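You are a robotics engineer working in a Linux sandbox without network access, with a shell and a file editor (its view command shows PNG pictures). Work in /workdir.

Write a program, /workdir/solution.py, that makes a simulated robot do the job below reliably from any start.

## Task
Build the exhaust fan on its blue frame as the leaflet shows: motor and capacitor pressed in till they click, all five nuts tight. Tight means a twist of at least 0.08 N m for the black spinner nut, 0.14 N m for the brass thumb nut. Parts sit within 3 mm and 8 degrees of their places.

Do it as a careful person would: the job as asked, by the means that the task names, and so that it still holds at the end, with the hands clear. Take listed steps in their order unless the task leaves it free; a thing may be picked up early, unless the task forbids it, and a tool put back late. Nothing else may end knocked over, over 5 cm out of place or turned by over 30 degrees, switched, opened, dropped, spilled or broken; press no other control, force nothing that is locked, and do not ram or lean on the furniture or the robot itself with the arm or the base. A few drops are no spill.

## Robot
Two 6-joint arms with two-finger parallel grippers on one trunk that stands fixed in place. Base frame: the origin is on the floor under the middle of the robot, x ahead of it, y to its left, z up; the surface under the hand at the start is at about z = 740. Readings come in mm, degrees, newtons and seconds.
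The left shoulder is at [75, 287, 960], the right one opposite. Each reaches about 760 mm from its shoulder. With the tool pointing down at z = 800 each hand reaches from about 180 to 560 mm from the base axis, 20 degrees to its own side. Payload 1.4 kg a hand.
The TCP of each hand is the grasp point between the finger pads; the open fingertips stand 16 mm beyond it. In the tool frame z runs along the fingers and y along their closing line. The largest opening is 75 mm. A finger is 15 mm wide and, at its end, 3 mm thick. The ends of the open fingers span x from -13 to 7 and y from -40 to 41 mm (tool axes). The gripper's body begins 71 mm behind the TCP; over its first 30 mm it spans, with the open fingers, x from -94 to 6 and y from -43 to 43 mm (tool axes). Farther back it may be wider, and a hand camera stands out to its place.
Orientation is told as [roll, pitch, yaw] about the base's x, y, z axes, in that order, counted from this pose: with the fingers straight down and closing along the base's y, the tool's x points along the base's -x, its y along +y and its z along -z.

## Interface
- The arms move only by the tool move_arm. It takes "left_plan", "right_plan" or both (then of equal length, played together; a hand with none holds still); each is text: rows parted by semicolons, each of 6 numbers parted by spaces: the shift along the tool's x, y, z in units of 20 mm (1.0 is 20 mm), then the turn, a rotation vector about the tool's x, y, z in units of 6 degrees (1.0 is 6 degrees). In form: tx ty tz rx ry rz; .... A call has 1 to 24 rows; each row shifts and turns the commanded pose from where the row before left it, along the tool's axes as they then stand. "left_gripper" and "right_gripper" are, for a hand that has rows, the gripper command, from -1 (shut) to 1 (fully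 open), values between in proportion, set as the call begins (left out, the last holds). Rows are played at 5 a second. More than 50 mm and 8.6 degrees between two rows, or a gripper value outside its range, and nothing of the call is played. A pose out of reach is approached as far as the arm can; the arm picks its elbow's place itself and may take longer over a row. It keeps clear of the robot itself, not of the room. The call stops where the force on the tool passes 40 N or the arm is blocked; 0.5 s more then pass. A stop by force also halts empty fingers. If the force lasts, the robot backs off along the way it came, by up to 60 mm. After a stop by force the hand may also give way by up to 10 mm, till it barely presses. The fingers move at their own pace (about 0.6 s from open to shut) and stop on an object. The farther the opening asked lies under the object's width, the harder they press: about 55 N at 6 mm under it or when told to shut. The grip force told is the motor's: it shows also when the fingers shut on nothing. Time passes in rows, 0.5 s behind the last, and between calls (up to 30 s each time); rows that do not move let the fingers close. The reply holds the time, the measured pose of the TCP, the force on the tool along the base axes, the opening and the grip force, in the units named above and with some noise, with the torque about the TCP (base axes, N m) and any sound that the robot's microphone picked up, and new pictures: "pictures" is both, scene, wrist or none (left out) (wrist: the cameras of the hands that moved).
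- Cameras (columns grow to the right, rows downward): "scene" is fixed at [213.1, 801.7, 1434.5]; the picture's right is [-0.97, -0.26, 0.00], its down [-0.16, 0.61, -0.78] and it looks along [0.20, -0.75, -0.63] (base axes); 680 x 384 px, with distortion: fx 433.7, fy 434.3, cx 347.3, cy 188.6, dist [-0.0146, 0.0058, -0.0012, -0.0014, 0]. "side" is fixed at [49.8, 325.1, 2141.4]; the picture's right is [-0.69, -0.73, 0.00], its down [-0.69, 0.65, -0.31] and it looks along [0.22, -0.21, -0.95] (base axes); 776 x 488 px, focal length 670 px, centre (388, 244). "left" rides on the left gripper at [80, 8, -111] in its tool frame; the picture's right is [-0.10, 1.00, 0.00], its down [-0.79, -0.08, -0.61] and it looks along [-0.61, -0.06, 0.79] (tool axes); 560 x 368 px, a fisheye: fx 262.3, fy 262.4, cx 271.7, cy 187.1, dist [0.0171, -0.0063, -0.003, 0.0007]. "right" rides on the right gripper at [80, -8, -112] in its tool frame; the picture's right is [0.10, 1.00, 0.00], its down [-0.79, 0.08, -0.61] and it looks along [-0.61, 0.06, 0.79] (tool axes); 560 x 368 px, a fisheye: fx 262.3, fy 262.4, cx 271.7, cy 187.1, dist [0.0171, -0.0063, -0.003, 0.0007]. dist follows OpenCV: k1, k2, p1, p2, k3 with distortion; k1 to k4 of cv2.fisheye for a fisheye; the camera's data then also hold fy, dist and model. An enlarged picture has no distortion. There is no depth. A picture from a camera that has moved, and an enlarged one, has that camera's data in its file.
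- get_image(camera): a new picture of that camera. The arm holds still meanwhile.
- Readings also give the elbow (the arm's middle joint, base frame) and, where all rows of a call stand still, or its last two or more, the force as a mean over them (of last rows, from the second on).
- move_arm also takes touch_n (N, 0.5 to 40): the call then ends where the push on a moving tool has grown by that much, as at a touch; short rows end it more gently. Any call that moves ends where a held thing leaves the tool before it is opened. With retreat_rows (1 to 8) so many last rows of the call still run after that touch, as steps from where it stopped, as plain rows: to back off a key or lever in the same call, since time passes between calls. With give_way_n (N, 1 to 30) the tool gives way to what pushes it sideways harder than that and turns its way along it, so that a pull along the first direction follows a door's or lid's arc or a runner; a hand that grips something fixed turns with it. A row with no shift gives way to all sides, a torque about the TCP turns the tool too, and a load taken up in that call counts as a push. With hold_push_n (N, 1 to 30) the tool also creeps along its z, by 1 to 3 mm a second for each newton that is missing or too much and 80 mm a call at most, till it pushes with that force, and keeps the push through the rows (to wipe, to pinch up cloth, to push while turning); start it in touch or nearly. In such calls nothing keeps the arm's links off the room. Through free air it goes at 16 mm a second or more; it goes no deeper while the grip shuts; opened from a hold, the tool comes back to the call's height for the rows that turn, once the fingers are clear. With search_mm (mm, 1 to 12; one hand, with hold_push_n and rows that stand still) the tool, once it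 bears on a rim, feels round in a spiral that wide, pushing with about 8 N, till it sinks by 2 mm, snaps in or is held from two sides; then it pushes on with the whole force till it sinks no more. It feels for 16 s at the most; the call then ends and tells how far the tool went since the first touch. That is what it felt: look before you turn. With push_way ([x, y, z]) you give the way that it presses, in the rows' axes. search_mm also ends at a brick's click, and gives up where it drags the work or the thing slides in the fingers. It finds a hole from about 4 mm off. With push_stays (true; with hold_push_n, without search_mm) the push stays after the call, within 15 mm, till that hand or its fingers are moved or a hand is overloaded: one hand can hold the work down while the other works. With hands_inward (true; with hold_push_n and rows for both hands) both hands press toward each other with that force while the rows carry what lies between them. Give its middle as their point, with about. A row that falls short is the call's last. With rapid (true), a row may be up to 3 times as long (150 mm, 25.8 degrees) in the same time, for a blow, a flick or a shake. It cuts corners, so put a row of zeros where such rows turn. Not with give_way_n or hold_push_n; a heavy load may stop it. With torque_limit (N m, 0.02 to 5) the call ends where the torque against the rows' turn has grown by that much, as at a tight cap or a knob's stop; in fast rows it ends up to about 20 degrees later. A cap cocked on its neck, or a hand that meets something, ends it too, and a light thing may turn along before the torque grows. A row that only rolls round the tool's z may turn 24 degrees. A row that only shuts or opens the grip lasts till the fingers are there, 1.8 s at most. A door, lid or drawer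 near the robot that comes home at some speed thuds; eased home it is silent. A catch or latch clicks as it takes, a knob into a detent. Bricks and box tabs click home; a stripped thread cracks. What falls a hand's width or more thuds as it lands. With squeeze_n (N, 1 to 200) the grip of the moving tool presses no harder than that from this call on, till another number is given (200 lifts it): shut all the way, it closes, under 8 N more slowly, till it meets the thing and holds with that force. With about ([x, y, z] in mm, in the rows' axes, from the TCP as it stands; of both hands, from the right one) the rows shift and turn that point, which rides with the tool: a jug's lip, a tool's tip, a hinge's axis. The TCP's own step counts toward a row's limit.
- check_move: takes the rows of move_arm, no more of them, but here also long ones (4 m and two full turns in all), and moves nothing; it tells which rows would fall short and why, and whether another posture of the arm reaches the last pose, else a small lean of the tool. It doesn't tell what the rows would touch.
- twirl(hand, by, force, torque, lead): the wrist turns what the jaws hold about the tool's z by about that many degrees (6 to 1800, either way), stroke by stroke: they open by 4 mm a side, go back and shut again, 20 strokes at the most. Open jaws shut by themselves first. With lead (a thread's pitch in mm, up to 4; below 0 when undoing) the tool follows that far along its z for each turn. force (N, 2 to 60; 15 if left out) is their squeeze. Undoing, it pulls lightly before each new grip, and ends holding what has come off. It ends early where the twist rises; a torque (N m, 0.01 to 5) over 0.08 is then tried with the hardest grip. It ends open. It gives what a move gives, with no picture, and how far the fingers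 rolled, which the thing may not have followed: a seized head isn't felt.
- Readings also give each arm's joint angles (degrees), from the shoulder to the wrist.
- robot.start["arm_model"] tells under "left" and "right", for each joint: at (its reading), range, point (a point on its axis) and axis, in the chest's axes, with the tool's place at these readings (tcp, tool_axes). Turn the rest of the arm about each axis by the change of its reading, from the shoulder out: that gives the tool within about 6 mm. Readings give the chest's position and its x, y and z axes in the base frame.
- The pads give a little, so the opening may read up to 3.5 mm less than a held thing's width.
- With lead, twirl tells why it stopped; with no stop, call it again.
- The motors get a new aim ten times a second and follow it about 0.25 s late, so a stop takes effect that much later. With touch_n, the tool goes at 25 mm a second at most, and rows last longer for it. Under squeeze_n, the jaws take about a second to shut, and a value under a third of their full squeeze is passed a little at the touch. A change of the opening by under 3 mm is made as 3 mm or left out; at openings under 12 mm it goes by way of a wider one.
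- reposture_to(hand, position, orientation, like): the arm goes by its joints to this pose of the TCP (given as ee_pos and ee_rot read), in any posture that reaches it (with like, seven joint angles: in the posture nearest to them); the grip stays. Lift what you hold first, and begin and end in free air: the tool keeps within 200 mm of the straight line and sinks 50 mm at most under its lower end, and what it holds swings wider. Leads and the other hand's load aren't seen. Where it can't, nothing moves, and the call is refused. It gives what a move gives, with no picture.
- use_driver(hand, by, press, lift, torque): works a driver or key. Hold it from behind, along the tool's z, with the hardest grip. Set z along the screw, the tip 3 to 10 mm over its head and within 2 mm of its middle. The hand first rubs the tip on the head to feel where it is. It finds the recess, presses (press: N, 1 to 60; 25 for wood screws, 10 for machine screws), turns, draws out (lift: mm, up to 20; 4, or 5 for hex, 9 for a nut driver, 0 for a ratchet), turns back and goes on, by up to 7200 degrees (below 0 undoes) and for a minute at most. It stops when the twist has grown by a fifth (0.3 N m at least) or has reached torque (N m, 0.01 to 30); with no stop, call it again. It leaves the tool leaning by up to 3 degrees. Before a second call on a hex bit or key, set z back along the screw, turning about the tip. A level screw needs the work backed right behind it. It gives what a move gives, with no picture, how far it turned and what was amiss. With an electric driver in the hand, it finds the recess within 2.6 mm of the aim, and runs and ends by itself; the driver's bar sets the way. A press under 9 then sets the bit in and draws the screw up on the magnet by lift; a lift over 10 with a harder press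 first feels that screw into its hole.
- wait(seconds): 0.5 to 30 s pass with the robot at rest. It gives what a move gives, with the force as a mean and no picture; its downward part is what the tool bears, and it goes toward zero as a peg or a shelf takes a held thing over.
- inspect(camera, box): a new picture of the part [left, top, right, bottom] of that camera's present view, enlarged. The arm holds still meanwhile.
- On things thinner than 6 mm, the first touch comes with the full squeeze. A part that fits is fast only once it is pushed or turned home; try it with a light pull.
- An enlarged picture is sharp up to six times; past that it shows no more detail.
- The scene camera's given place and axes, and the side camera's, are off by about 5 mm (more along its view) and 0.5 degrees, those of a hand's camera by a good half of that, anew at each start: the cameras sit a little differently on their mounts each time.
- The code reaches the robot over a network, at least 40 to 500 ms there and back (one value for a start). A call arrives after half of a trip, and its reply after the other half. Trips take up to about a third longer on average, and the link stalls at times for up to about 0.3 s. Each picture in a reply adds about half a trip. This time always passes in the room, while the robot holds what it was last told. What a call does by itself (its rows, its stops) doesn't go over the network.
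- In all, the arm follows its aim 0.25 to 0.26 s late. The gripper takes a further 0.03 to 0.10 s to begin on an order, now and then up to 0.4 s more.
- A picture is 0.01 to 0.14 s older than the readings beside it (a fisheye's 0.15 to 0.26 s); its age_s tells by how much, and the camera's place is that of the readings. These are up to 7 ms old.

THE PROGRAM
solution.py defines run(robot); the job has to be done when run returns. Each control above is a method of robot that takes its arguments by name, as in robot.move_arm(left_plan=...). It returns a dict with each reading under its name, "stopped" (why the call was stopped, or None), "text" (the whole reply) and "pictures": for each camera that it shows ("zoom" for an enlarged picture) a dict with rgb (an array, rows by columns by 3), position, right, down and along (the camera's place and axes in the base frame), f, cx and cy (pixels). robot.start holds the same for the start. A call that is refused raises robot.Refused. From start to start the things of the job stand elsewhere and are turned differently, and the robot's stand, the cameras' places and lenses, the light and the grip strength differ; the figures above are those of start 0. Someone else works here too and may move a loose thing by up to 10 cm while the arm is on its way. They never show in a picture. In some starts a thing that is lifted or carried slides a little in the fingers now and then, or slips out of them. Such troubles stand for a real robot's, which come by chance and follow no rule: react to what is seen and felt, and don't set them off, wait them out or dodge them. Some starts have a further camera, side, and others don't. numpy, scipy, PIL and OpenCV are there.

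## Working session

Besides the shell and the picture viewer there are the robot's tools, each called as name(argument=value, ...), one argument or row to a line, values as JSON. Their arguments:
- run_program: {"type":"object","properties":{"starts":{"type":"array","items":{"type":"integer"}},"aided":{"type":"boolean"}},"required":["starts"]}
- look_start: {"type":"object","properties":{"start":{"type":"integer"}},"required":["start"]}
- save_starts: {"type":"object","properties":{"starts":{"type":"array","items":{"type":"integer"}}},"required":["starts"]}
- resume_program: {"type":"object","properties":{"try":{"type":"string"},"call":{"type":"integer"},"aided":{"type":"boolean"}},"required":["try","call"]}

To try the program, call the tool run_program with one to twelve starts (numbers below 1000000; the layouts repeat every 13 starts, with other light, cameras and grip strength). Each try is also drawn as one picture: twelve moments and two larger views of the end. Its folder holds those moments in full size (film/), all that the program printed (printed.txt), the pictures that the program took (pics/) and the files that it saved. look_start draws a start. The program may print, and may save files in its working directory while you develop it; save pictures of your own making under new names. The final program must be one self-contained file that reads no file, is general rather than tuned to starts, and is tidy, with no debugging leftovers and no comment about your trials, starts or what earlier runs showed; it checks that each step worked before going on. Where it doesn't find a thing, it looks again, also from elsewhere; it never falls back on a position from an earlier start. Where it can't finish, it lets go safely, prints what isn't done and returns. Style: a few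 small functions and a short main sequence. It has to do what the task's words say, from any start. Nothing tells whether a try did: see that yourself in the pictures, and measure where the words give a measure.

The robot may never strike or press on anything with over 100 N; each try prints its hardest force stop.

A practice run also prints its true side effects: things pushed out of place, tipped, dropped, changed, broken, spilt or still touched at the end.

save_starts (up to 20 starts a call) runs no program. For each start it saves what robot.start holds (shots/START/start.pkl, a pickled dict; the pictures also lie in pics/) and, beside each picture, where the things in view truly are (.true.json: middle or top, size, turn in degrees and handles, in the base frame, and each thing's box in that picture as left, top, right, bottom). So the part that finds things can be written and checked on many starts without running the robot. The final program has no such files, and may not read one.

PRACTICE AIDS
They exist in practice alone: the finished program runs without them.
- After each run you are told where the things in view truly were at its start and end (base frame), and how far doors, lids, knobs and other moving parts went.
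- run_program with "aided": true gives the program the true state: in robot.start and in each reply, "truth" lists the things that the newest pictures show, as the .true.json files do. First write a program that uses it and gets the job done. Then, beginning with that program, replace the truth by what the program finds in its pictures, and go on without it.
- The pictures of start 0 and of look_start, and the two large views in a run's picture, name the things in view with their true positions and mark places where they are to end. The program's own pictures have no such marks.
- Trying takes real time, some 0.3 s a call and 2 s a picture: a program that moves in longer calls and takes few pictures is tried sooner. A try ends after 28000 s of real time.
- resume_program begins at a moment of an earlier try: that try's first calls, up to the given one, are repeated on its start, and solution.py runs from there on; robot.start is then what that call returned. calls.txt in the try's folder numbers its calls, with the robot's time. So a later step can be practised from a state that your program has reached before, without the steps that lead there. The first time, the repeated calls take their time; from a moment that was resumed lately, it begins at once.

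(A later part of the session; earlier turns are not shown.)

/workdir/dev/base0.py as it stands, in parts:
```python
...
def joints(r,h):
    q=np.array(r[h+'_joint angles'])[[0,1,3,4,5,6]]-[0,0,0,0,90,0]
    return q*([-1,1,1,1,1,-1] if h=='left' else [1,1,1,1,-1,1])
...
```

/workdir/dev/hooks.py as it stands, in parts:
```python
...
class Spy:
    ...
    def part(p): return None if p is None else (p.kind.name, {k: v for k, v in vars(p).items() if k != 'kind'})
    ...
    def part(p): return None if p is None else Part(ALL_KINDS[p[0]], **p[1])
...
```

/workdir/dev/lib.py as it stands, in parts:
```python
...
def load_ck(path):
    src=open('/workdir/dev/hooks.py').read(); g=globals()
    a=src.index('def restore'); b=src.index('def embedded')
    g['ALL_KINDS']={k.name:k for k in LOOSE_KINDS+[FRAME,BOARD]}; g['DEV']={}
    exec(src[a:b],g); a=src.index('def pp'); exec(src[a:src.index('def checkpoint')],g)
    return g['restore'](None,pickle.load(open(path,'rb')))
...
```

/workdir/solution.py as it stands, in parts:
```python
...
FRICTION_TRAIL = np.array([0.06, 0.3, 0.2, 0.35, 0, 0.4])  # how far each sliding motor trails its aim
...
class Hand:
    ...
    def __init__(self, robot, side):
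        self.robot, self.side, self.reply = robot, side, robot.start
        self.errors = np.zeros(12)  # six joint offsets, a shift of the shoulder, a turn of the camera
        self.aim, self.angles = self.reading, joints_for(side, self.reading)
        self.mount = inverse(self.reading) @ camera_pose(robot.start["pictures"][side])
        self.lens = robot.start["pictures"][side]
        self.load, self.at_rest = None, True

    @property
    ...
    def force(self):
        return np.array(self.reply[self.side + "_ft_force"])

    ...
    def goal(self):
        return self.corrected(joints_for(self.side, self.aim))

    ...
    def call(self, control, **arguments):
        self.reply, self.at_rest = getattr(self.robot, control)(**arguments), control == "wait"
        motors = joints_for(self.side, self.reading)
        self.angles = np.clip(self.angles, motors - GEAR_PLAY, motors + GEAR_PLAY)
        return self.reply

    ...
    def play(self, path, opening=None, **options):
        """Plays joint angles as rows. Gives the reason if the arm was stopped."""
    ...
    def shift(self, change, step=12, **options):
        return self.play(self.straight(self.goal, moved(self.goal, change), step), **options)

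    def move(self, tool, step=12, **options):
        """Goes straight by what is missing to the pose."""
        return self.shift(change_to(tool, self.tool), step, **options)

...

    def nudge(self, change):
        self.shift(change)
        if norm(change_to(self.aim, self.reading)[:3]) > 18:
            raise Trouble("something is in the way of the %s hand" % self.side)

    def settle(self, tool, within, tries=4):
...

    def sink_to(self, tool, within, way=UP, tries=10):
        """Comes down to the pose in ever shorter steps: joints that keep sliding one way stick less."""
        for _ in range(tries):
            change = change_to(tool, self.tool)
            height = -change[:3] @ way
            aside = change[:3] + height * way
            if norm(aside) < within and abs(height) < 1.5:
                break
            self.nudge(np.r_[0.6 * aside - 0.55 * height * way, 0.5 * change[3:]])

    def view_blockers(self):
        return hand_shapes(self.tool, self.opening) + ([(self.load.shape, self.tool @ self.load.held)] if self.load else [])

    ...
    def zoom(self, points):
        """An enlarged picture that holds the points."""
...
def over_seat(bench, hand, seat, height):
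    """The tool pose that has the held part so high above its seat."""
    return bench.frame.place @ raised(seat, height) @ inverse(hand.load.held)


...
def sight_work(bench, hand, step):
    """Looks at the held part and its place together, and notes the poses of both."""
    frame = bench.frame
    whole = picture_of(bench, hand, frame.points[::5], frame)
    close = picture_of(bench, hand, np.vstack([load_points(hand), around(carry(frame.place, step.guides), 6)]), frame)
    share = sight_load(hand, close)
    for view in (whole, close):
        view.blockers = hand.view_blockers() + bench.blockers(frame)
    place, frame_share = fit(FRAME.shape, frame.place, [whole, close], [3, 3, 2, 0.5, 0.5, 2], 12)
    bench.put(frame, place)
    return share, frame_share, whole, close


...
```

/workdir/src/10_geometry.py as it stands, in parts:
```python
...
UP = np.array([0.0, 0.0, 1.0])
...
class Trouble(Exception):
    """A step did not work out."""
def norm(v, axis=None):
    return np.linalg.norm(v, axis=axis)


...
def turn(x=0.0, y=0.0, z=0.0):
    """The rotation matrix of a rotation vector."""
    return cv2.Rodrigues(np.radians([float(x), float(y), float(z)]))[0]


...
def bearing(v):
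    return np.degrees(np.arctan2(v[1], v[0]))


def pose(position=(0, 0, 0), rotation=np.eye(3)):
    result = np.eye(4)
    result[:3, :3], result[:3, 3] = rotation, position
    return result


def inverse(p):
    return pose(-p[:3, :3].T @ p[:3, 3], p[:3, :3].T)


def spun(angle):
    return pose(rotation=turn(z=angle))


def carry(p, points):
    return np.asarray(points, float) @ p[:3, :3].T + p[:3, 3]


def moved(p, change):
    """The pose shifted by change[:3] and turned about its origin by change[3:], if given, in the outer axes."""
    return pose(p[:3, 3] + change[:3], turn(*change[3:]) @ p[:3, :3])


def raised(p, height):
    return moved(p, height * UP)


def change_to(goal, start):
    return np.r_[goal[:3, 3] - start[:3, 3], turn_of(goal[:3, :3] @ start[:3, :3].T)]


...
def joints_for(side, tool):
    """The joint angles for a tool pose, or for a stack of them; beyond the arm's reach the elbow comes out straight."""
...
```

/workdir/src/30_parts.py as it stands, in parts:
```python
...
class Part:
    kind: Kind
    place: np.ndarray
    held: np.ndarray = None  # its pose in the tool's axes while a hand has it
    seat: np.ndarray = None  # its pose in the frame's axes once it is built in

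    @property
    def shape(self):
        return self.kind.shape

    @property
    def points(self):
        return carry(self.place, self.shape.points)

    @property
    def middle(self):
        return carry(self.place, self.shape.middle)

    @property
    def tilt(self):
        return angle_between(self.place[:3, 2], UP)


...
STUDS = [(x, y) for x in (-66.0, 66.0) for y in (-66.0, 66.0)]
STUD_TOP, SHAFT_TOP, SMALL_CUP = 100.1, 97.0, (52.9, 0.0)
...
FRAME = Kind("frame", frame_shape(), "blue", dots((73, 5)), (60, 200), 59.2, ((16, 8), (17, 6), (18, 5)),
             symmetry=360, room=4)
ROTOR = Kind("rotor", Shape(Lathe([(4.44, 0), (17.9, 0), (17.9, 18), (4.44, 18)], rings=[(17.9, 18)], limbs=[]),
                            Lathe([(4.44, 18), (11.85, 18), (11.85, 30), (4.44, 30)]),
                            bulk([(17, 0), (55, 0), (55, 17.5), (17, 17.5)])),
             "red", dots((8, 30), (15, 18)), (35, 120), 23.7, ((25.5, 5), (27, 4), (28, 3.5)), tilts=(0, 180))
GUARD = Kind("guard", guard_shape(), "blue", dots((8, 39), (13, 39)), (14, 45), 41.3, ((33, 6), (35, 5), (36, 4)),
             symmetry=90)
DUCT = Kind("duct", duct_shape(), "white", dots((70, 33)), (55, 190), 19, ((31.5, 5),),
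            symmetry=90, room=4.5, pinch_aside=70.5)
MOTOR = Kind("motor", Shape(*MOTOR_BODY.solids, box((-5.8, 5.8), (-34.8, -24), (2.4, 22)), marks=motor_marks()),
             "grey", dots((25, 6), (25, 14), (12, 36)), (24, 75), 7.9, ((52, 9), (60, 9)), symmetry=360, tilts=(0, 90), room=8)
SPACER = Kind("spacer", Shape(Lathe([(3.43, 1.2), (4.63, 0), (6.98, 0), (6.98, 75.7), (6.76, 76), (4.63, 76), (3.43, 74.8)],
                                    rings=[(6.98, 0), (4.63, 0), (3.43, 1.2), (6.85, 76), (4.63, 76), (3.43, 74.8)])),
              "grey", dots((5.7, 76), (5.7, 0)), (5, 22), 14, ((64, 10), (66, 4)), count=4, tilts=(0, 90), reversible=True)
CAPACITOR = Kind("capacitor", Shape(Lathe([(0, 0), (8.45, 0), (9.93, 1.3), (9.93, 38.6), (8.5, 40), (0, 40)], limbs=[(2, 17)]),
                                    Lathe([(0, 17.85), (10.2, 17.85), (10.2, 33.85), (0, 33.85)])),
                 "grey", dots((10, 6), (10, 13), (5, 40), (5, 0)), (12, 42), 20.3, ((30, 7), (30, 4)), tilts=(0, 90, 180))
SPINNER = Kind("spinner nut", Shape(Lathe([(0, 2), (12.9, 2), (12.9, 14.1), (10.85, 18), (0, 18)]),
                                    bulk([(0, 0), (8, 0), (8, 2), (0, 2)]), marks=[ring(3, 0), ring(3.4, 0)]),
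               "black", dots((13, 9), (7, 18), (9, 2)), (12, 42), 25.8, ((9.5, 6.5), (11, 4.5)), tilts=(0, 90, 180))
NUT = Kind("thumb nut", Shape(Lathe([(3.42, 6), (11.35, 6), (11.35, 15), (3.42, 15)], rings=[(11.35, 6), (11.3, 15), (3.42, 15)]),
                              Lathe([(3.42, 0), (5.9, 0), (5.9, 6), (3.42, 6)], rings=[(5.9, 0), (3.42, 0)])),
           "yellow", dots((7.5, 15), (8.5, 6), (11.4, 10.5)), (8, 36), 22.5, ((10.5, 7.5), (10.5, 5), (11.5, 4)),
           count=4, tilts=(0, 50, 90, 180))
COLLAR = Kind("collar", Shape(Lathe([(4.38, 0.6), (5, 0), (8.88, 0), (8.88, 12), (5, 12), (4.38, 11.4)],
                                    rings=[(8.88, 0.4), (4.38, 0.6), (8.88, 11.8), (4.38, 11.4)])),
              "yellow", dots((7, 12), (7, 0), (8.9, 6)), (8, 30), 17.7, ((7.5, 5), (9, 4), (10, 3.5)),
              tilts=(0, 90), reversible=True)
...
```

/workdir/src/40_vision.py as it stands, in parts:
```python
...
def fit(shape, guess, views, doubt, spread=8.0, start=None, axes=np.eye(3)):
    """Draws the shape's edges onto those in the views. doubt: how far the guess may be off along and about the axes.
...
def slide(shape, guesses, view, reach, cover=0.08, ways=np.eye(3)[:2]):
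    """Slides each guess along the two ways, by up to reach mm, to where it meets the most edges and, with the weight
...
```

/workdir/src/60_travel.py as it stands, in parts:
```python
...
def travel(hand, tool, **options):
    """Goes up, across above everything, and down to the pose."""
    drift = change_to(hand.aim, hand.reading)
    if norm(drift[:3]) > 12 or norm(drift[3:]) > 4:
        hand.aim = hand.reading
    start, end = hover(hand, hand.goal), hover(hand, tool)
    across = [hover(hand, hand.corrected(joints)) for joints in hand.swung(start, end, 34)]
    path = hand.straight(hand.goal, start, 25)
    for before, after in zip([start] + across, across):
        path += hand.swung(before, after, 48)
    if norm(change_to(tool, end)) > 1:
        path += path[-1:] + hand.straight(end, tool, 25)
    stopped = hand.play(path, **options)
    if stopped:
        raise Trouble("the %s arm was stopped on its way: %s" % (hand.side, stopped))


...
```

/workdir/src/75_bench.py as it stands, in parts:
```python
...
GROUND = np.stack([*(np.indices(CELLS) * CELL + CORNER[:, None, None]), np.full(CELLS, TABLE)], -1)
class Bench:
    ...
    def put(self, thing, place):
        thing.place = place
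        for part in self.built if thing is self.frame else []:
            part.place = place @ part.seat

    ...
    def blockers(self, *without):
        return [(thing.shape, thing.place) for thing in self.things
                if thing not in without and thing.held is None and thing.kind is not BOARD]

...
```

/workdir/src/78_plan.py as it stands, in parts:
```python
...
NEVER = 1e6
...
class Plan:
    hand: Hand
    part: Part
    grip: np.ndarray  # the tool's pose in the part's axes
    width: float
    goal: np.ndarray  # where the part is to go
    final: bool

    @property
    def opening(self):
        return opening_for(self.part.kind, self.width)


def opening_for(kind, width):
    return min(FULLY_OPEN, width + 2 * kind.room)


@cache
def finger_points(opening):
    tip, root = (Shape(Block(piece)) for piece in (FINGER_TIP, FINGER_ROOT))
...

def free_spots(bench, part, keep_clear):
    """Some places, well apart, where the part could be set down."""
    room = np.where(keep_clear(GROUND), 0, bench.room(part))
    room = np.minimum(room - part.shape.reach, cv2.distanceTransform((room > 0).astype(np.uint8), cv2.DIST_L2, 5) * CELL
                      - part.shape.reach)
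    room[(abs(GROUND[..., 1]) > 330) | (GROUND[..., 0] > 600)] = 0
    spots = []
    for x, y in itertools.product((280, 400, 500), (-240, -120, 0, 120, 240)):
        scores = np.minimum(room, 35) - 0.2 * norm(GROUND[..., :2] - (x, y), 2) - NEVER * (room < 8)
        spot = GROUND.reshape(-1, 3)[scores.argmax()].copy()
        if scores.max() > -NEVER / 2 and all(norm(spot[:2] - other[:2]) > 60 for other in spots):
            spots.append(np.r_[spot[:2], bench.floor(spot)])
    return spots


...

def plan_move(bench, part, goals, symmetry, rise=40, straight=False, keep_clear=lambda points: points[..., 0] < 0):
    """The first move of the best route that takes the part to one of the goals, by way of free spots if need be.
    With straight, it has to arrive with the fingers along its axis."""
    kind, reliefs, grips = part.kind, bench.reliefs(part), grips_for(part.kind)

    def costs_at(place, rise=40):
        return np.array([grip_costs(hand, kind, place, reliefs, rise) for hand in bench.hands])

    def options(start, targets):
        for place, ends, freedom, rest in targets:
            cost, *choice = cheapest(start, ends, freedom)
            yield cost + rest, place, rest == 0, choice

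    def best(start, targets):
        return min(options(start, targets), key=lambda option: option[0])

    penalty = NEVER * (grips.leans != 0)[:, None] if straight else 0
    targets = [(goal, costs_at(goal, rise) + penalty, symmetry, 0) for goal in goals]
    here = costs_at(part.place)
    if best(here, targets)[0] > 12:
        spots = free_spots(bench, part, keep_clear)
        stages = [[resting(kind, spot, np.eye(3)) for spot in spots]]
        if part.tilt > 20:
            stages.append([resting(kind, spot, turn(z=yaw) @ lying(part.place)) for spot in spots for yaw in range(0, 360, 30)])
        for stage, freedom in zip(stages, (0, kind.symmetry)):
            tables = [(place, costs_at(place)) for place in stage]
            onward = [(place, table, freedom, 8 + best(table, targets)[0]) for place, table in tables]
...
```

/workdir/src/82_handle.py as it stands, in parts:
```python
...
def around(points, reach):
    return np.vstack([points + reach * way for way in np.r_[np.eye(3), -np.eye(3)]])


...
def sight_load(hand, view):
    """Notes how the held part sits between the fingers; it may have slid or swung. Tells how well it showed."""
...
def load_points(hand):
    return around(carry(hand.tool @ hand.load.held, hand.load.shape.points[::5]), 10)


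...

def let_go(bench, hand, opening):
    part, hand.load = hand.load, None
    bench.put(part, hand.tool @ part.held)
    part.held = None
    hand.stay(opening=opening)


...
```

```bash
cd /workdir && cut -c1-170 runs/027_start0/dev.txt
```

```text
   0.0 #415       truth [([301.0, 54.0, 842.0], -131.0), ([301.0, 54.0, 791.0], -3.0)]
 592.5 #416 turned 199 200 [ 0.6 -3.3  3.1] j6 101 F [ 2.5  5.4 -1.5] Tz 0.12 w 24.6 []
 592.5 #417       truth [([305.0, 48.0, 842.0], 30.0), ([305.0, 48.0, 791.0], -6.0)]
 595.8 #418    back [ 8.3 -9.1  1.2] j6 -86 F [ 4.1  6.6 -0.8] Tz -0.04 w 43.5 []
 600.2 #419 turned 199 399 [ 7.  -7.1  0.1] j6 101 F [4.2 5.  1. ] Tz 0.1 w 24.6 []
 603.4 #420    back [ 10.3 -10.    0.8] j6 -86 F [ 3.5  6.5 -1.1] Tz -0.06 w 43.8 []
 609.0 #421 turned 199 599 [  6.5 -20.4   1.7] j6 100 F [ 8.3 -1.2  4.2] Tz 0.1 w 24.6 []
 609.0 #422       truth [([308.0, 36.0, 843.0], 1.0), ([309.0, 35.0, 793.0], -14.0)]
 612.3 #423    back [ 11.9 -10.4   1. ] j6 -86 F [ 1.9  2.6 -2. ] Tz -0.05 w 44.5 []
 617.5 #424 turned 199 798 [  6.7 -11.9   0.2] j6 101 F [ 8.1  3.3 -0.3] Tz 0.12 w 25.0 []
 620.8 #425    back [ 9.2 -9.3 -0.1] j6 -86 F [ 3.7  7.  -0.7] Tz -0.06 w 43.8 []
 626.0 #426 turned 199 998 [  5.7 -12.5  -0.9] j6 101 F [ 7.2  6.4 -0.6] Tz 0.1 w 25.0 []
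 626.0 #427       truth [([310.0, 40.0, 840.0], -18.0), ([310.0, 40.0, 791.0], -12.0)]
 629.3 #428    back [ 11.7 -11.7  -0.7] j6 -86 F [3.4 7.9 0. ] Tz -0.07 w 43.8 []
 634.5 #429 turned 199 1198 [ 7.7 -9.1 -1.4] j6 101 F [ 7.6  7.1 -1. ] Tz 0.06 w 24.6 []
 638.5 #430    back [ 10.3 -11.9  -1.7] j6 -86 F [ 4.3  7.3 -1.1] Tz -0.06 w 43.5 []
 643.7 #431 turned 200 1398 [  6.7 -10.3  -1.9] j6 101 F [6.8 5.  0.9] Tz 0.06 w 24.6 []
 643.7 #432       truth [([311.0, 42.0, 840.0], -61.0), ([312.0, 42.0, 793.0], -9.0)]
 648.1 #433    back [ 11.1 -11.6  -2.4] j6 -86 F [ 4.3  7.3 -0.8] Tz -0.05 w 43.5 []
 652.9 #434 turned 199 1598 [ 6.8 -9.7 -2.5] j6 101 F [ 7.5  7.  -0.3] Tz 0.03 w 25.0 []
 656.9 #435    back [ 11.6 -11.7  -1.4] j6 -86 F [ 4.4  6.7 -0.8] Tz -0.04 w 43.8 []
 662.1 #436 turned 200 1798 [  7.4 -12.   -2.8] j6 101 F [7.1 5.5 1.1] Tz 0.08 w 24.6 []
 662.1 #437       truth [([312.0, 39.0, 839.0], -100.0), ([313.0, 40.0, 792.0], -9.0)]
 666.4 #438    back [ 10.3 -11.3  -2.3] j6 -86 F [ 2.7  3.4 -0.7] Tz -0.07 w 43.5 []
 671.8 #439 turned 200 1998 [  7.8 -12.6  -3.5] j6 101 F [7.8 6.9 0. ] Tz 0.07 w 25.0 []
 675.2 #440    back [ 11.8 -11.8  -2.1] j6 -86 F [ 4.5  7.2 -0.2] Tz -0.06 w 44.2 []
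 680.4 #441 turned 198 2197 [  5.3 -14.9  -4.2] j6 99 F [5.7 3.5 0.3] Tz 0.18 w 25.0 []
 680.4 #442       truth [([309.0, 37.0, 837.0], -139.0), ([309.0, 37.0, 791.0], -13.0)]
 683.9 #443    back [ 11.8 -11.3  -2.9] j6 -87 F [ 4.5  8.5 -1. ] Tz -0.05 w 43.8 []
 685.7 #444 STOPPED move_arm stopped in row 5 (right hand): the torque grew by the amount asked; the commanded pose is now the measured one
 685.7 #444 turned 18 2216 [  4.7 -16.8  -3.5] j6 -69 F [1.4 4.8 1.4] Tz -0.22 w 25.0 []
 685.7 #445       truth [([306.0, 37.0, 837.0], -155.0), ([305.0, 36.0, 791.0], -33.0)]
 687.1 #446    back [ 3.3 -5.1  0.4] j6 -89 F [2.9 6.7 0.1] Tz -0.09 w 44.2 []
 688.9 #447 STOPPED move_arm stopped in row 5 (right hand): the torque grew by the amount asked; the commanded pose is now the measured one
 688.9 #447 turned 13 2229 [ -6.6 -12.4  -0.3] j6 -74 F [2.  5.6 2.4] Tz -0.19 w 25.0 []
 688.9 #448       truth [([300.0, 36.0, 836.0], -171.0), ([300.0, 36.0, 791.0], -47.0)]
 688.9 #448 CHECKPOINT tight
 690.3 #449 back [-1.4 -6.3 -0.4] j6 -88 F [ 3.7  5.2 -0.3] Tz -0.08 w 44.2 []
 693.8 #450 STOPPED move_arm stopped in row 8 (right hand): the torque grew by the amount asked; the commanded pose is now the measured one
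 693.8 #450 again [-2.8 -6.6 -0.6] j6 -82 F [-0.8 -1.2 -0.4] Tz 0.07 w 25.0 []
 693.8 #451       truth [([303.0, 43.0, 836.0], -178.0), ([303.0, 43.0, 791.0], -47.0)]
 695.1 #452 back [-1.  -3.2 -0.8] j6 -86 F [ 4.3  7.9 -0.7] Tz -0.09 w 43.8 []
 698.7 #453 again [-1.5 -0.9 -2.1] j6 -79 F [-4.2 -9.6 -0.4] Tz 0.4 w 25.0 []
 698.7 #454       truth [([304.0, 48.0, 836.0], 175.0), ([304.0, 48.0, 791.0], -54.0)]
 698.7 #454 END pics 11 real 207 cpu 1
```

```bash
cd /workdir && python3 - <<'EOF'
exec(open('dev/lib.py').read())
L=pickle.load(open('runs/027_start0/log.pkl','rb'))
b=load_ck('runs/023_start0/ck_414_spinner_in.pkl'); h=b.hands[1]; print(h.errors); aim=h.aim
print('start a-r',change_to(aim,h.reading))
for i,(n,k,r,p) in enumerate(L[:8],415):
    if n!='move_arm': continue
    rows=np.array([[float(v) for v in q.split()] for q in k['right_plan'].split(';')])
    js=[]
    for row in rows:
        aim=aim@pose(row[:3]*20,turn(*(row[3:]*6))); js.append(joints_for('right',aim))
    h.reply=r
    print(i,len(rows),'a-r',change_to(aim,h.reading),'dq',joints_for('right',aim)-joints_for('right',h.reading))
    if i<419: print(np.array(js).round(1))
    print([l for l in r['text'].split('\n') if l and not l.startswith(('left_','right_','chest','clock','truth'))])
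EOF
```

```text
[ 0.24  0.25  0.28  1.   -0.3   0.97 -0.08  0.59 -0.04 -0.    0.04  0.  ]
start a-r [0.   0.   0.   0.05 0.09 0.  ]
416 16 a-r [-1.45  4.53  1.82  1.22  0.2  -0.3 ] dq [ 0.19 -0.3   0.27 -0.78  0.92  0.51]
[[ 60.3  37.2  83.5  56.7   3.6 -88.4]
 [ 60.3  37.2  83.5  56.7   3.6 -88.4]
 [ 60.8  39.4  80.2  60.8   0.6 -71.7]
 [ 61.   42.8  74.7  62.6   0.7 -57. ]
 [ 60.2  45.1  70.6  64.1   0.7 -42.6]
 [ 59.1  47.   67.2  65.4   0.7 -28.4]
 [ 57.8  48.4  64.7  66.1   0.7 -14.4]
 [ 56.4  49.1  63.5  66.3   0.6  -0.4]
 [ 55.   48.8  63.9  65.2   0.6  13.5]
 [ 53.6  47.6  65.6  64.2   0.5  27.6]
 [ 52.4  46.1  68.3  62.7   0.4  41.8]
 [ 51.3  44.1  71.8  61.    0.4  56.2]
 [ 50.5  41.7  76.   59.2   0.3  71. ]
 [ 50.1  39.2  80.4  57.4   0.2  86.1]
 [ 50.1  36.6  84.7  55.8   0.2 101.6]
 [ 50.2  35.3  86.8  55.8   0.2 101.6]]
["right joints allow a turn about the tool's z of: [10.0, -230.0]"]
418 12 a-r [-6.39  9.5   3.77  2.73  2.25  1.74] dq [ 0.09 -0.82 -0.14 -0.41  3.3  -1.59]
[[ 50.2  35.3  86.8  55.8   0.2 101.6]
 [ 50.1  37.3  83.8  58.7   0.2  80.5]
 [ 50.3  40.9  78.   61.    0.3  61.1]
 [ 51.3  44.1  72.5  63.3   0.4  42.3]
 [ 52.6  46.8  67.8  65.1   0.5  23.8]
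 [ 54.2  48.5  64.6  66.1   0.6   5.6]
 [ 56.1  48.9  63.7  65.9   0.7 -12.5]
 [ 57.9  47.9  65.2  64.5   0.7 -30.7]
 [ 59.5  46.   68.5  62.7   0.7 -49.2]
 [ 60.8  43.3  73.3  60.6   0.6 -68.1]
 [ 61.6  40.   78.8  58.3   0.6 -87.6]
 [ 61.8  38.4  81.7  58.3   0.6 -87.6]]
["right joints allow a turn about the tool's z of: [210.0, -30.0]"]
419 16 a-r [-6.95  7.84  4.26  1.92  2.04 -0.3 ] dq [ 0.32 -0.02 -0.51  0.38  2.77  0.72]
["right joints allow a turn about the tool's z of: [10.0, -230.0]"]
420 12 a-r [-8.39 10.4   3.61  2.92  2.37  1.84] dq [ 0.31 -0.98  0.13 -0.63  3.5  -1.48]
["right joints allow a turn about the tool's z of: [210.0, -30.0]"]
421 16 a-r [-6.85 20.44  2.51  4.87  1.73 -0.64] dq [ 0.76  0.04  0.15 -2.74  4.44  1.46]
["right joints allow a turn about the tool's z of: [10.0, -230.0]"]
```

```bash
cd /workdir
grep -hE "ready|entered|lowered|push|eased|AFTER" runs/019_start0/dev.txt runs/020_start0/dev.txt | cut -c1-190; echo; grep -hE "ready|entered|lowered|push|rel" runs/021_start0/dev.txt runs/022_start0/dev.txt runs/023_start0/dev.txt | cut -c1-170 | head -24
```

```text
 263.6 #174 ready after 10 rel [-0.41  0.53 15.38] [-0.12  0.12  0.01] F [-3.1  2.  -2.2] aim-read [ 1.06 -9.34  8.43] w 7.4 []
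 265.0 #175 entered False rel [0.14 0.13 9.8 ] [-0.04  0.22  0.01] F [-0.9  0.4 -0.5] aim-read [ 0.93 -8.39  4.96] w 7.4 []
 266.5 #176 lowered True rel [-0.75 -0.01  1.97] [-0.14  0.4  -0.06] F [ 4.6 -2.7  2.3] aim-read [ 1.51 -8.56  0.13] w 7.4 []
 267.5 #177 push None rel [-1.14 -0.26  0.78] [-0.19  0.49 -0.09] F [ 2.  -0.2  8.9] aim-read [ 2.13 -8.07 -1.7 ] w 7.4 []
 268.5 #178 push None rel [-1.52 -0.96 -0.55] [-0.5   0.42 -0.1 ] F [ 1.4  0.1 12.7] aim-read [ 2.15 -8.09 -3.43] w 7.4 ['heard: snap']
 269.3 #179 eased rel [-0.51 -1.77  0.37] [-0.63  0.26 -0.1 ] F [-3.6  4.5  2.5] aim-read [ 2.02 -7.66  0.72] w 7.4 []
 273.2 #183 AFTER motor 0.68 0.88 [-0.27 -0.14  0.38  0.01  0.04  0.4 ] [([308.0, 46.0, 792.0], 0, [746.0, 838.0]), ([308.0, 51.0, 791.0], 0, [740.0, 841.0])]
 386.7 #269 ready after 7 rel [ 0.29 -0.32 14.68] [-0.09  0.05 -0.19] F [-4.4 -6.   0.7] aim-read [ 2.53 -0.63  0.32] w 18.9 []
 388.1 #270 entered False rel [-0.33 -0.3   8.88] [-0.08  0.21 -0.19] F [-0.9 -0.4  6.9] aim-read [ 2.78 -0.67 -3.89] w 18.9 []
 389.6 #271 lowered True rel [-0.05 -0.23  3.76] [-0.06  0.2  -0.07] F [-7.4 -7.5 -0.6] aim-read [ 2.09 -0.46  0.05] w 18.9 []
 390.6 #272 push None rel [-0.28 -0.27  3.35] [-0.07  0.06  0.01] F [3.7 6.8 5.5] aim-read [ 1.9   0.16 -2.55] w 18.9 []
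 391.6 #273 push None rel [-0.5  -0.26  2.85] [-0.07  0.06  0.02] F [1.5 3.1 9.4] aim-read [ 2.02  0.37 -5.06] w 18.9 []
 392.6 #274 push None rel [-0.83 -0.24  1.67] [-0.07  0.19  0.02] F [-0.2  0.7 13.7] aim-read [ 2.33  0.49 -6.86] w 18.9 []
 393.6 #275 push None rel [-0.95  0.02 -0.44] [0.01 0.13 0.18] F [-0.4 -0.6 15.1] aim-read [ 2.65  0.41 -7.76] w 18.9 ['heard: snap']
 394.6 #276 eased rel [ 0.36 -0.01  1.36] [ 0.   -0.15  0.18] F [-7.3 -8.7  0.1] aim-read [ 2.19 -0.36  1.45] w 18.9 []
 398.4 #280 AFTER capacitor 0.32 0.78 [-1.72  0.04 -1.26  0.14  0.26  0.17] [([361.0, 51.0, 767.0], 0, [747.0, 787.0]), ([308.0, 51.0, 791.0], 0, [740.0, 841.0])]
 430.0 #309 ready after 3 rel [ 0.05 -0.23 54.59] [ 0.05 -0.01  0.21] F [3.7 6.3 0.7] aim-read [3.01 0.6  2.44] w 16.6 []
 431.4 #310 entered False rel [ 1.07  0.86 48.25] [ 0.35 -0.29  0.21] F [-0.9 -0.4  2.5] aim-read [ 2.16 -0.43 -1.26] w 16.6 []
 434.2 #311 lowered False rel [ 0.14 -0.04 -0.37] [ 0.12 -0.07  0.19] F [0.4 2.4 8.9] aim-read [ 3.49  0.22 -3.86] w 16.6 []
 438.3 #315 AFTER collar 0.96 0.76 [ 0.37 -1.13  1.47  0.86 -0.21  0.  ] [([308.0, 51.0, 791.0], 0, [785.0, 797.0]), ([308.0, 51.0, 791.0], 0, [740.0, 841.0])]
 467.7 #342 ready after 2 rel [-0.6   0.39 44.14] [-0.09  0.27 -0.19] F [1.9 3.2 1.6] aim-read [ 2.   -0.4   0.51] w 22.4 []
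 469.1 #343 entered False rel [-0.12  0.52 35.2 ] [ 0.02 -0.13 -0.19] F [-0.5 -1.8  2.6] aim-read [ 1.95 -0.63 -0.6 ] w 22.4 []
 471.7 #344 lowered True rel [-0.52 -0.07  0.04] [-0.11 -0.15 -0.26] F [-4.  -5.5 -0.1] aim-read [ 1.51  0.31 -0.06] w 22.4 []
 476.1 #348 AFTER rotor 0.82 0.86 [-0.42 -0.32  0.37  0.77 -0.24  0.01] [([307.0, 53.0, 812.0], 0, [797.0, 827.0]), ([308.0, 51.0, 791.0], 0, [740.0, 841.0])]
    plan,seat=approach(bench,STEPS[4]); checkpoint(bench,'spinner_ready')

 513.0 #383 ready after 10 rel [ 0.92  0.53 13.11] [ 0.07 -0.31 -0.05] F [-1.1 -0.6 -2.8] aim-read [ 1.53 -2.91  1.26] w 24.6 []
 513.0 #383 CHECKPOINT spinner_ready
 514.0 #384 touch True rel [-0.12  0.36 12.06] [ 0.04 -0.1  -0.05] F [-1.8 -2.3 -2.5] aim-read [ 1.44 -1.69 -0.04] w 24.6 []
 541.3 #387 twirled rel [ 1.9  -3.03  9.67] [  0.03   0.83 -28.35] F [-0.2  0.3 -1.2] aim-read [-1.26 -2.09  1.86] w 25.0 []
 568.4 #390 twirled rel [-1.15 -5.96  2.96] [  0.34   0.82 -28.85] F [-0.3  0.9  0.3] aim-read [-1.5  5.6  6.7] w 25.0 []
 599.5 #393 twirled rel [ -5.04 -12.36   0.23] [  0.32   1.95 -29.95] F [ 1.5 -0.1  1.5] aim-read [-1.   7.9  2.9] w 18.2 []
 525.0 #396 ready tcp [ 0.29  0.78 32.17] j6 -83 F [-2.9 -4.6 -0.8] T [0.08, 0.04, 0.06] a-r [ 0.1 -1.7  0.  -0.2 -0.  -0.3] w 24.6 55.3 []
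 514.3 #380 ready after 6 rel [ 0.55  0.34 12.18] [ 0.02 -0.11  0.26] F [2.5 3.3 0.7] aim-read [ 0.03 -1.86 -0.29] w 24.6 []
 514.3 #380 CHECKPOINT spinner_ready
 514.3 #380 ready nut [-0.1  -0.64 12.18] j6 -89 F [2.5 3.3 0.7] T [-0.09, -0.09, 0.05] a-r [ 0.  -1.9 -0.3  0.2  0.2 -0.6] w 24.6 55.2 []
 541.5 #395 ready nut [ 2.7  -0.67 10.72] j6 -88 F [2.8 6.8 0.4] T [-0.06, 0.08, -0.07] a-r [1.5 3.1 2.7 0.8 0.  0.7] w 24.6 55.1 []
 566.1 #409 ready nut [ 0.33 -2.42 12.51] j6 -89 F [-1.2 -2.6  1.4] T [-0.12, -0.01, -0.04] a-r [ 0.6  1.6 -1.1  0.4 -0.2  0.3] w 24.6 55.2 []
```

```bash
cd /workdir && python3 - <<'EOF'
import pickle,glob
seen=set()
for f in sorted(glob.glob('runs/0*/log.pkl')):
    try: L=pickle.load(open(f,'rb'))
    except Exception as e: continue
    for e in L:
        try: n,k,r,p=e
        except Exception: continue
        if 'heard' in r.get('text','') or r.get('stopped'):
            import re
            key=(n,r.get('heard'),re.sub(r'[-\d.]+','#',str(r.get('stopped'))))
            key=str(key)
            if key not in seen: seen.add(key); print(f[5:8],key[:260])
print(list(r.keys()))
EOF
python3 - <<'EOF'
import json,glob,numpy as np,collections
P=collections.defaultdict(list)
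for d in range(13):
    for f in glob.glob(f'/workdir/shots/{d}/pics/*.true.json'):
        T=json.load(open(f)); T=T if isinstance(T,list) else T.get('things',T)
        for t in T:
            if 'centre' in t: P[t['name']].append(t['centre'])
for n,v in P.items(): v=np.array(v); print(n.ljust(34),len(v),v.min(0),v.max(0))
EOF
```

```text
009 ('move_arm', None, "stopped in row # (left hand): the force on the tool changed by as much as was asked; the commanded pose now lies on the row's line, as far along as the tool got")
017 ('move_arm', None, "stopped in row # (right hand): the force on the tool changed by as much as was asked; the commanded pose now lies on the row's line, as far along as the tool got")
017 ('move_arm', 'snap', 'None')
021 ('twirl', None, 'the arm has no room for the strokes')
021 ('twirl', None, 'the grip shut on nothing')
022 ('move_arm', 'thud', 'None')
022 ('move_arm', None, 'stopped in row # (right hand): the force on the tool passed its limit at # N (the readings are from after the stop); the commanded pose is now the measured one')
022 ('move_arm', None, 'stopped in row # (right hand): the held thing left the tool; the commanded pose is now the measured one')
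022 ('move_arm', None, 'stopped in row # (right hand): the torque grew by the amount asked; the commanded pose is now the measured one')
023 ('move_arm', None, 'stopped in row # (right hand): it sank and bears again, or is held from two sides; the commanded pose is now the measured one')
['stopped', 'text', 'taken', 'truth']
blue exhaust fan frame             52 [447. -34. 791.] [584. 184. 791.]
yellow shaft collar                52 [ 250. -356.  746.] [495. 264. 754.]
small red rotor                    52 [237. -19. 755.] [394. 164. 755.]
cream duct ring                    52 [295. 157. 756.] [392. 415. 756.]
small black guard                  52 [508. 176. 759.] [682. 404. 759.]
long spacer                        208 [ 351. -335.  786.] [468.  22. 786.]
small grey motor                   52 [ 463. -393.  762.] [673. 235. 762.]
small round capacitor              52 [ 295. -325.  750.] [694. 200. 750.]
black spinner nut                  52 [ 324. -317.  749.] [638. -59. 757.]
brass thumb nut                    208 [ 213. -365.  747.] [722. 285. 755.]
```

```bash
cd /workdir && python3 - <<'EOF'
p='/workdir/src/50_hand.py'; s=open(p).read()
s=s.replace('''        self.load, self.at_rest = None, True
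''','''        self.load, self.at_rest, self.clicked = None, True, False
''')
s=s.replace('''    @property
    def tool(self):''','''    @property
    def twist(self):
        return self.reply[self.side + "_wrist_torque"][2]

    @property
    def strain(self):
        """How far the hand is from where it is aimed."""
        return change_to(self.aim, self.reading)

    @property
    def tool(self):''')
s=s.replace('''        motors = joints_for(self.side, self.reading)
''','''        self.clicked |= any(sound in str(self.reply.get("heard")) for sound in ("snap", "click"))
        motors = joints_for(self.side, self.reading)
''')
s=s.replace('''    def nudge(self, change):
        self.shift(change)
        if norm(change_to(self.aim, self.reading)[:3]) > 18:
''','''    def relax(self):
        if norm(self.strain[:3]) > 3 or norm(self.strain[3:]) > 1.5:
            self.shift(-self.strain)

    def nudge(self, change):
        self.shift(change)
        if norm(self.strain[:3]) > 18:
''')
a=s.index('    def sink_to'); b=s.index('    def view_blockers')
s=s[:a]+'''    def sink_to(self, tool, within, way=UP, tries=10, points=((0, 0, 0),)):
        """Brings points that ride with the tool down to where the pose has them, in ever shorter steps: joints that
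        keep sliding one way stick less."""
        for _ in range(tries):
            here = carry(self.tool, points)
            gaps = carry(tool, points) - here
            heights = -gaps @ way
            aside = gaps + np.outer(heights, way)
            if norm(aside, 1).max() < within and abs(heights.mean()) < 1.5:
                break
            swing = change_to(tool, self.tool)[3:] * [0.5, 0.5, 0.8]
            lever = np.cross(np.radians(swing), here.mean(0) - self.tool[:3, 3])
            self.nudge(np.r_[0.6 * aside.mean(0) - 0.55 * heights.mean() * way - lever, swing])

    def check_load(self):
        if self.opening < self.load.kind.width - 5:
            raise Trouble("the %s has slipped out of the fingers" % self.load.kind.name)

'''+s[b:]
open(p,'w').write(s)

p='/workdir/src/60_travel.py'; s=open(p).read()
s=s.replace('''    drift = change_to(hand.aim, hand.reading)
    if norm(drift[:3]) > 12 or norm(drift[3:]) > 4:
''','''    if norm(hand.strain[:3]) > 9 or norm(hand.strain[3:]) > 3:
''')
open(p,'w').write(s)

p='/workdir/src/78_plan.py'; s=open(p).read()
s=s.replace('''def plan_move(bench, part, goals, symmetry, rise=40, straight=False, keep_clear=lambda points: points[..., 0] < 0):
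    """The first move of the best route that takes the part to one of the goals, by way of free spots if need be.
    With straight, it has to arrive with the fingers along its axis."""''','''def plan_move(bench, part, goals, symmetry, rise=40, dislike=lambda hand, tools: 0, keep_clear=None):
    """The first move of the best route that takes the part to one of the goals, by way of free spots if need be.
    dislike gives further costs for the tool's poses at a goal."""''')
s=s.replace('''    penalty = NEVER * (grips.leans != 0)[:, None] if straight else 0
    targets = [(goal, costs_at(goal, rise) + penalty, symmetry, 0) for goal in goals]
''','''    targets = [(goal, costs_at(goal, rise) + [dislike(hand, goal @ grips.tools) + 0 * grips.costs for hand in bench.hands],
                symmetry, 0) for goal in goals]
''')
s=s.replace('''def free_spots(bench, part, keep_clear):
    """Some places, well apart, where the part could be set down."""
    room = np.where(keep_clear(GROUND), 0, bench.room(part))
''','''def free_spots(bench, part, keep_clear=None):
    """Some places, well apart, where the part could be set down."""
    room = bench.room(part) * (1 if keep_clear is None else ~keep_clear(GROUND))
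''')
open(p,'w').write(s)

p='/workdir/src/82_handle.py'; s=open(p).read()
s=s.replace('''def let_go(bench, hand, opening):
    part, hand.load = hand.load, None
''','''def let_go(bench, hand, opening):
    hand.relax()
    part, hand.load = hand.load, None
''')
open(p,'w').write(s)
EOF
cat > src/86_install.py <<'EOF'


# ---------------------------------------------------------------- building parts in

@dataclass(eq=False)
class Step:
    kind: Kind
    seat: np.ndarray  # the part's pose in the frame's axes
    entry: float  # how far above its seat the part meets the rim or the tips that guide it
    guides: list  # where that happens, in the frame's axes
    leeway: float  # how far aside it still finds its way in
    snaps: bool = False
    screws: bool = False

    @property
    def stall(self):
        """How far above its seat a light push leaves the part."""
        return self.entry - LEAD_IN if self.screws else 4 * self.snaps


def on_shaft(kind, z, leeway, **rest):
    return Step(kind, pose(z * UP), SHAFT_TOP - z, [(0, 0, SHAFT_TOP)], leeway, **rest)


def on_studs(kind, z, studs, leeway, face=0.0, **rest):
    tips = [(*stud, STUD_TOP) for stud in studs]
    return Step(kind, pose((*np.mean(studs, 0), z)), STUD_TOP - z - face, tips, leeway, **rest)


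STEPS = [Step(MOTOR, pose(5 * UP), 15.5, [(0, 0, 20.5), (0, -30, 20.5)], 2, snaps=True),
         Step(CAPACITOR, pose((*SMALL_CUP, 5)), 13.5, [(*SMALL_CUP, 18.5)], 1.7, snaps=True),
         on_shaft(COLLAR, 44, 2), on_shaft(ROTOR, 56, 1.8), on_shaft(SPINNER, 86, 1.1, screws=True),
         *(on_studs(SPACER, 5, [stud], 1.8) for stud in STUDS),
         on_studs(DUCT, 51, STUDS, 1.4, face=30), on_studs(GUARD, 84, STUDS, 1.2),
         *(on_studs(NUT, 87, [stud], 1.1, screws=True) for stud in STUDS)]
LEAD_IN, PITCH = 5.0, 1.0
TRIALS = [(0, 0, 0), (0, 0, 0), (1, 0, 0), (-1, 0, 0), (0, 1, 0.5), (0, -1, -0.5), (0, 0, 0), (0, 0, 0.7), (0, 0, -0.7),
          (1.8, 0, 0), (-1.8, 0, 0), (0, 0, 0)]  # aside from where the camera sees the place: along x, along y, about z


def over_seat(bench, hand, seat, height):
    """The tool pose that has the held part so high above its seat."""
    return bench.frame.place @ raised(seat, height) @ inverse(hand.load.held)


def height_over(bench, hand, seat):
    hand.check_load()
    return (inverse(bench.frame.place @ seat) @ hand.tool @ hand.load.held)[2, 3]


def refit(shape, guess, views, reach, swing):
    """Fits a big upright shape that may have been shifted by reach and turned by swing."""
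    doubt = [4, 4, 2, 0.5, 0.5, 3]
    best = fit(shape, guess, views, doubt, 12)
    if best[1] < 0.65:
        for start in slide(shape, [guess @ spun(yaw) for yaw in range(-swing, swing + 1, 3)], views[0], reach)[:4]:
            best = max(best, fit(shape, start, views, doubt, 10), key=lambda result: result[1])
    return best


def follow_frame(bench, hand, views, reach=10, swing=9):
    """Notes the frame's pose; once the duct hides most of it, by way of the duct. Tells how well it showed."""
    frame = bench.frame
    duct = next((part for part in bench.built if part.kind is DUCT), None)
    lead = duct or frame
    for view in views:
        view.blockers = hand.view_blockers() + bench.blockers(frame, lead)
    place, share = refit(lead.shape, lead.place, views, reach, swing)
    if share < 0.4:
        raise Trouble("the frame is not where it was")
    if duct:
        bench.put(frame, place @ inverse(duct.seat))
        for view in views:
            view.blockers = hand.view_blockers() + bench.blockers(frame)
        place = fit(FRAME.shape, frame.place, views, [1.5, 1.5, 0.15, 0.05, 0.05, 0.7], 9)[0]
    bench.put(frame, place)
    return share


def sight_work(bench, hand, step):
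    """Looks at the held part and its place together, and notes the poses of both."""
    hand.check_load()
    whole = hand.zoom(bench.frame.points[::5])
    close = hand.zoom(np.vstack([load_points(hand), around(carry(bench.frame.place, step.guides), 6)]))
    sight_load(hand, close)
    follow_frame(bench, hand, [whole, close])


def lower(bench, hand, step, seat):
    """Lowers the held part from just above its guides. Tells if it went in as far as a light push takes it."""
    hand.shift(-(height_over(bench, hand, seat) - step.entry + 6.5) * UP, 3)
    if height_over(bench, hand, seat) > step.entry - 3:
        return False
    for _ in range(3):
        if height_over(bench, hand, seat) < step.stall + 2:
            return True
        hand.move(over_seat(bench, hand, seat, step.stall - 2.5), 5, touch_n=13)
    return height_over(bench, hand, seat) < step.stall + 2


def insert(bench, hand, step, seat):
    """Puts the held part onto its guides; after a miss it looks again and aims a little aside."""
    travel(hand, over_seat(bench, hand, seat, step.entry + 30))
    hand.settle(over_seat(bench, hand, seat, step.entry + 26), 4)
    sight_work(bench, hand, step)
    for x, y, z in TRIALS:
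        hand.settle(over_seat(bench, hand, seat, step.entry + 13), 1.5)
        sight_work(bench, hand, step)
        guides = carry(inverse(over_seat(bench, hand, seat, step.entry)) @ bench.frame.place, step.guides)
        aside = np.r_[hand.tool[:2, :2] @ (x, y), 0, 0, 0, z * (len(guides) > 1)] * step.leeway
        hand.sink_to(moved(over_seat(bench, hand, seat, step.entry + 1.5), aside), step.leeway / 2, points=guides)
        if lower(bench, hand, step, seat):
            return
        hand.shift((step.entry + 13 - height_over(bench, hand, seat) - hand.strain[2]) * UP, 6)
    raise Trouble("the %s does not go in" % step.kind.name)


def press_home(bench, hand, seat):
    for _ in range(10):
        if hand.clicked or hand.force[2] > 32 or hand.shift(-3 * UP, 4):
            break
    if not hand.clicked and height_over(bench, hand, seat) > 0:
        raise Trouble("the %s did not click home" % hand.load.kind.name)


# ---------------------------------------------------------------- screwing a nut down

ROLL = 104  # the wrist rolls from this angle below its middle to as far above
SNUG, TIGHT = 0.15, 0.32  # N m: the rise that ends a stroke, and the reading that shows a nut to be tight


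def sweep(hand, axis, grip, to, speed, **options):
    """Rolls the wrist to an angle, by speed degrees a row, with the grip kept on an upright axis."""
    now = hand.angles[5]
    middle = axis @ spun(hand.joints(axis @ spun(bearing(hand.tool[:, 0]) - bearing((axis @ grip)[:, 0])) @ grip)[5]
                         + bearing(hand.tool[:, 0]) - bearing((axis @ grip)[:, 0]))
    turns = np.linspace(now, to, int(abs(to - now) / speed) + 2)
    path = np.array([hand.joints(middle @ spun(-angle) @ grip) for angle in turns])
    path[:, 5] = path[:, 5]
    rows = path[1:] + FRICTION_TRAIL * np.tanh(np.diff(path, axis=0) / 0.1)
    return hand.play([joints_for(hand.side, hand.aim), *rows], rapid=True, **options)
EOF
```

```text
(no output)
```

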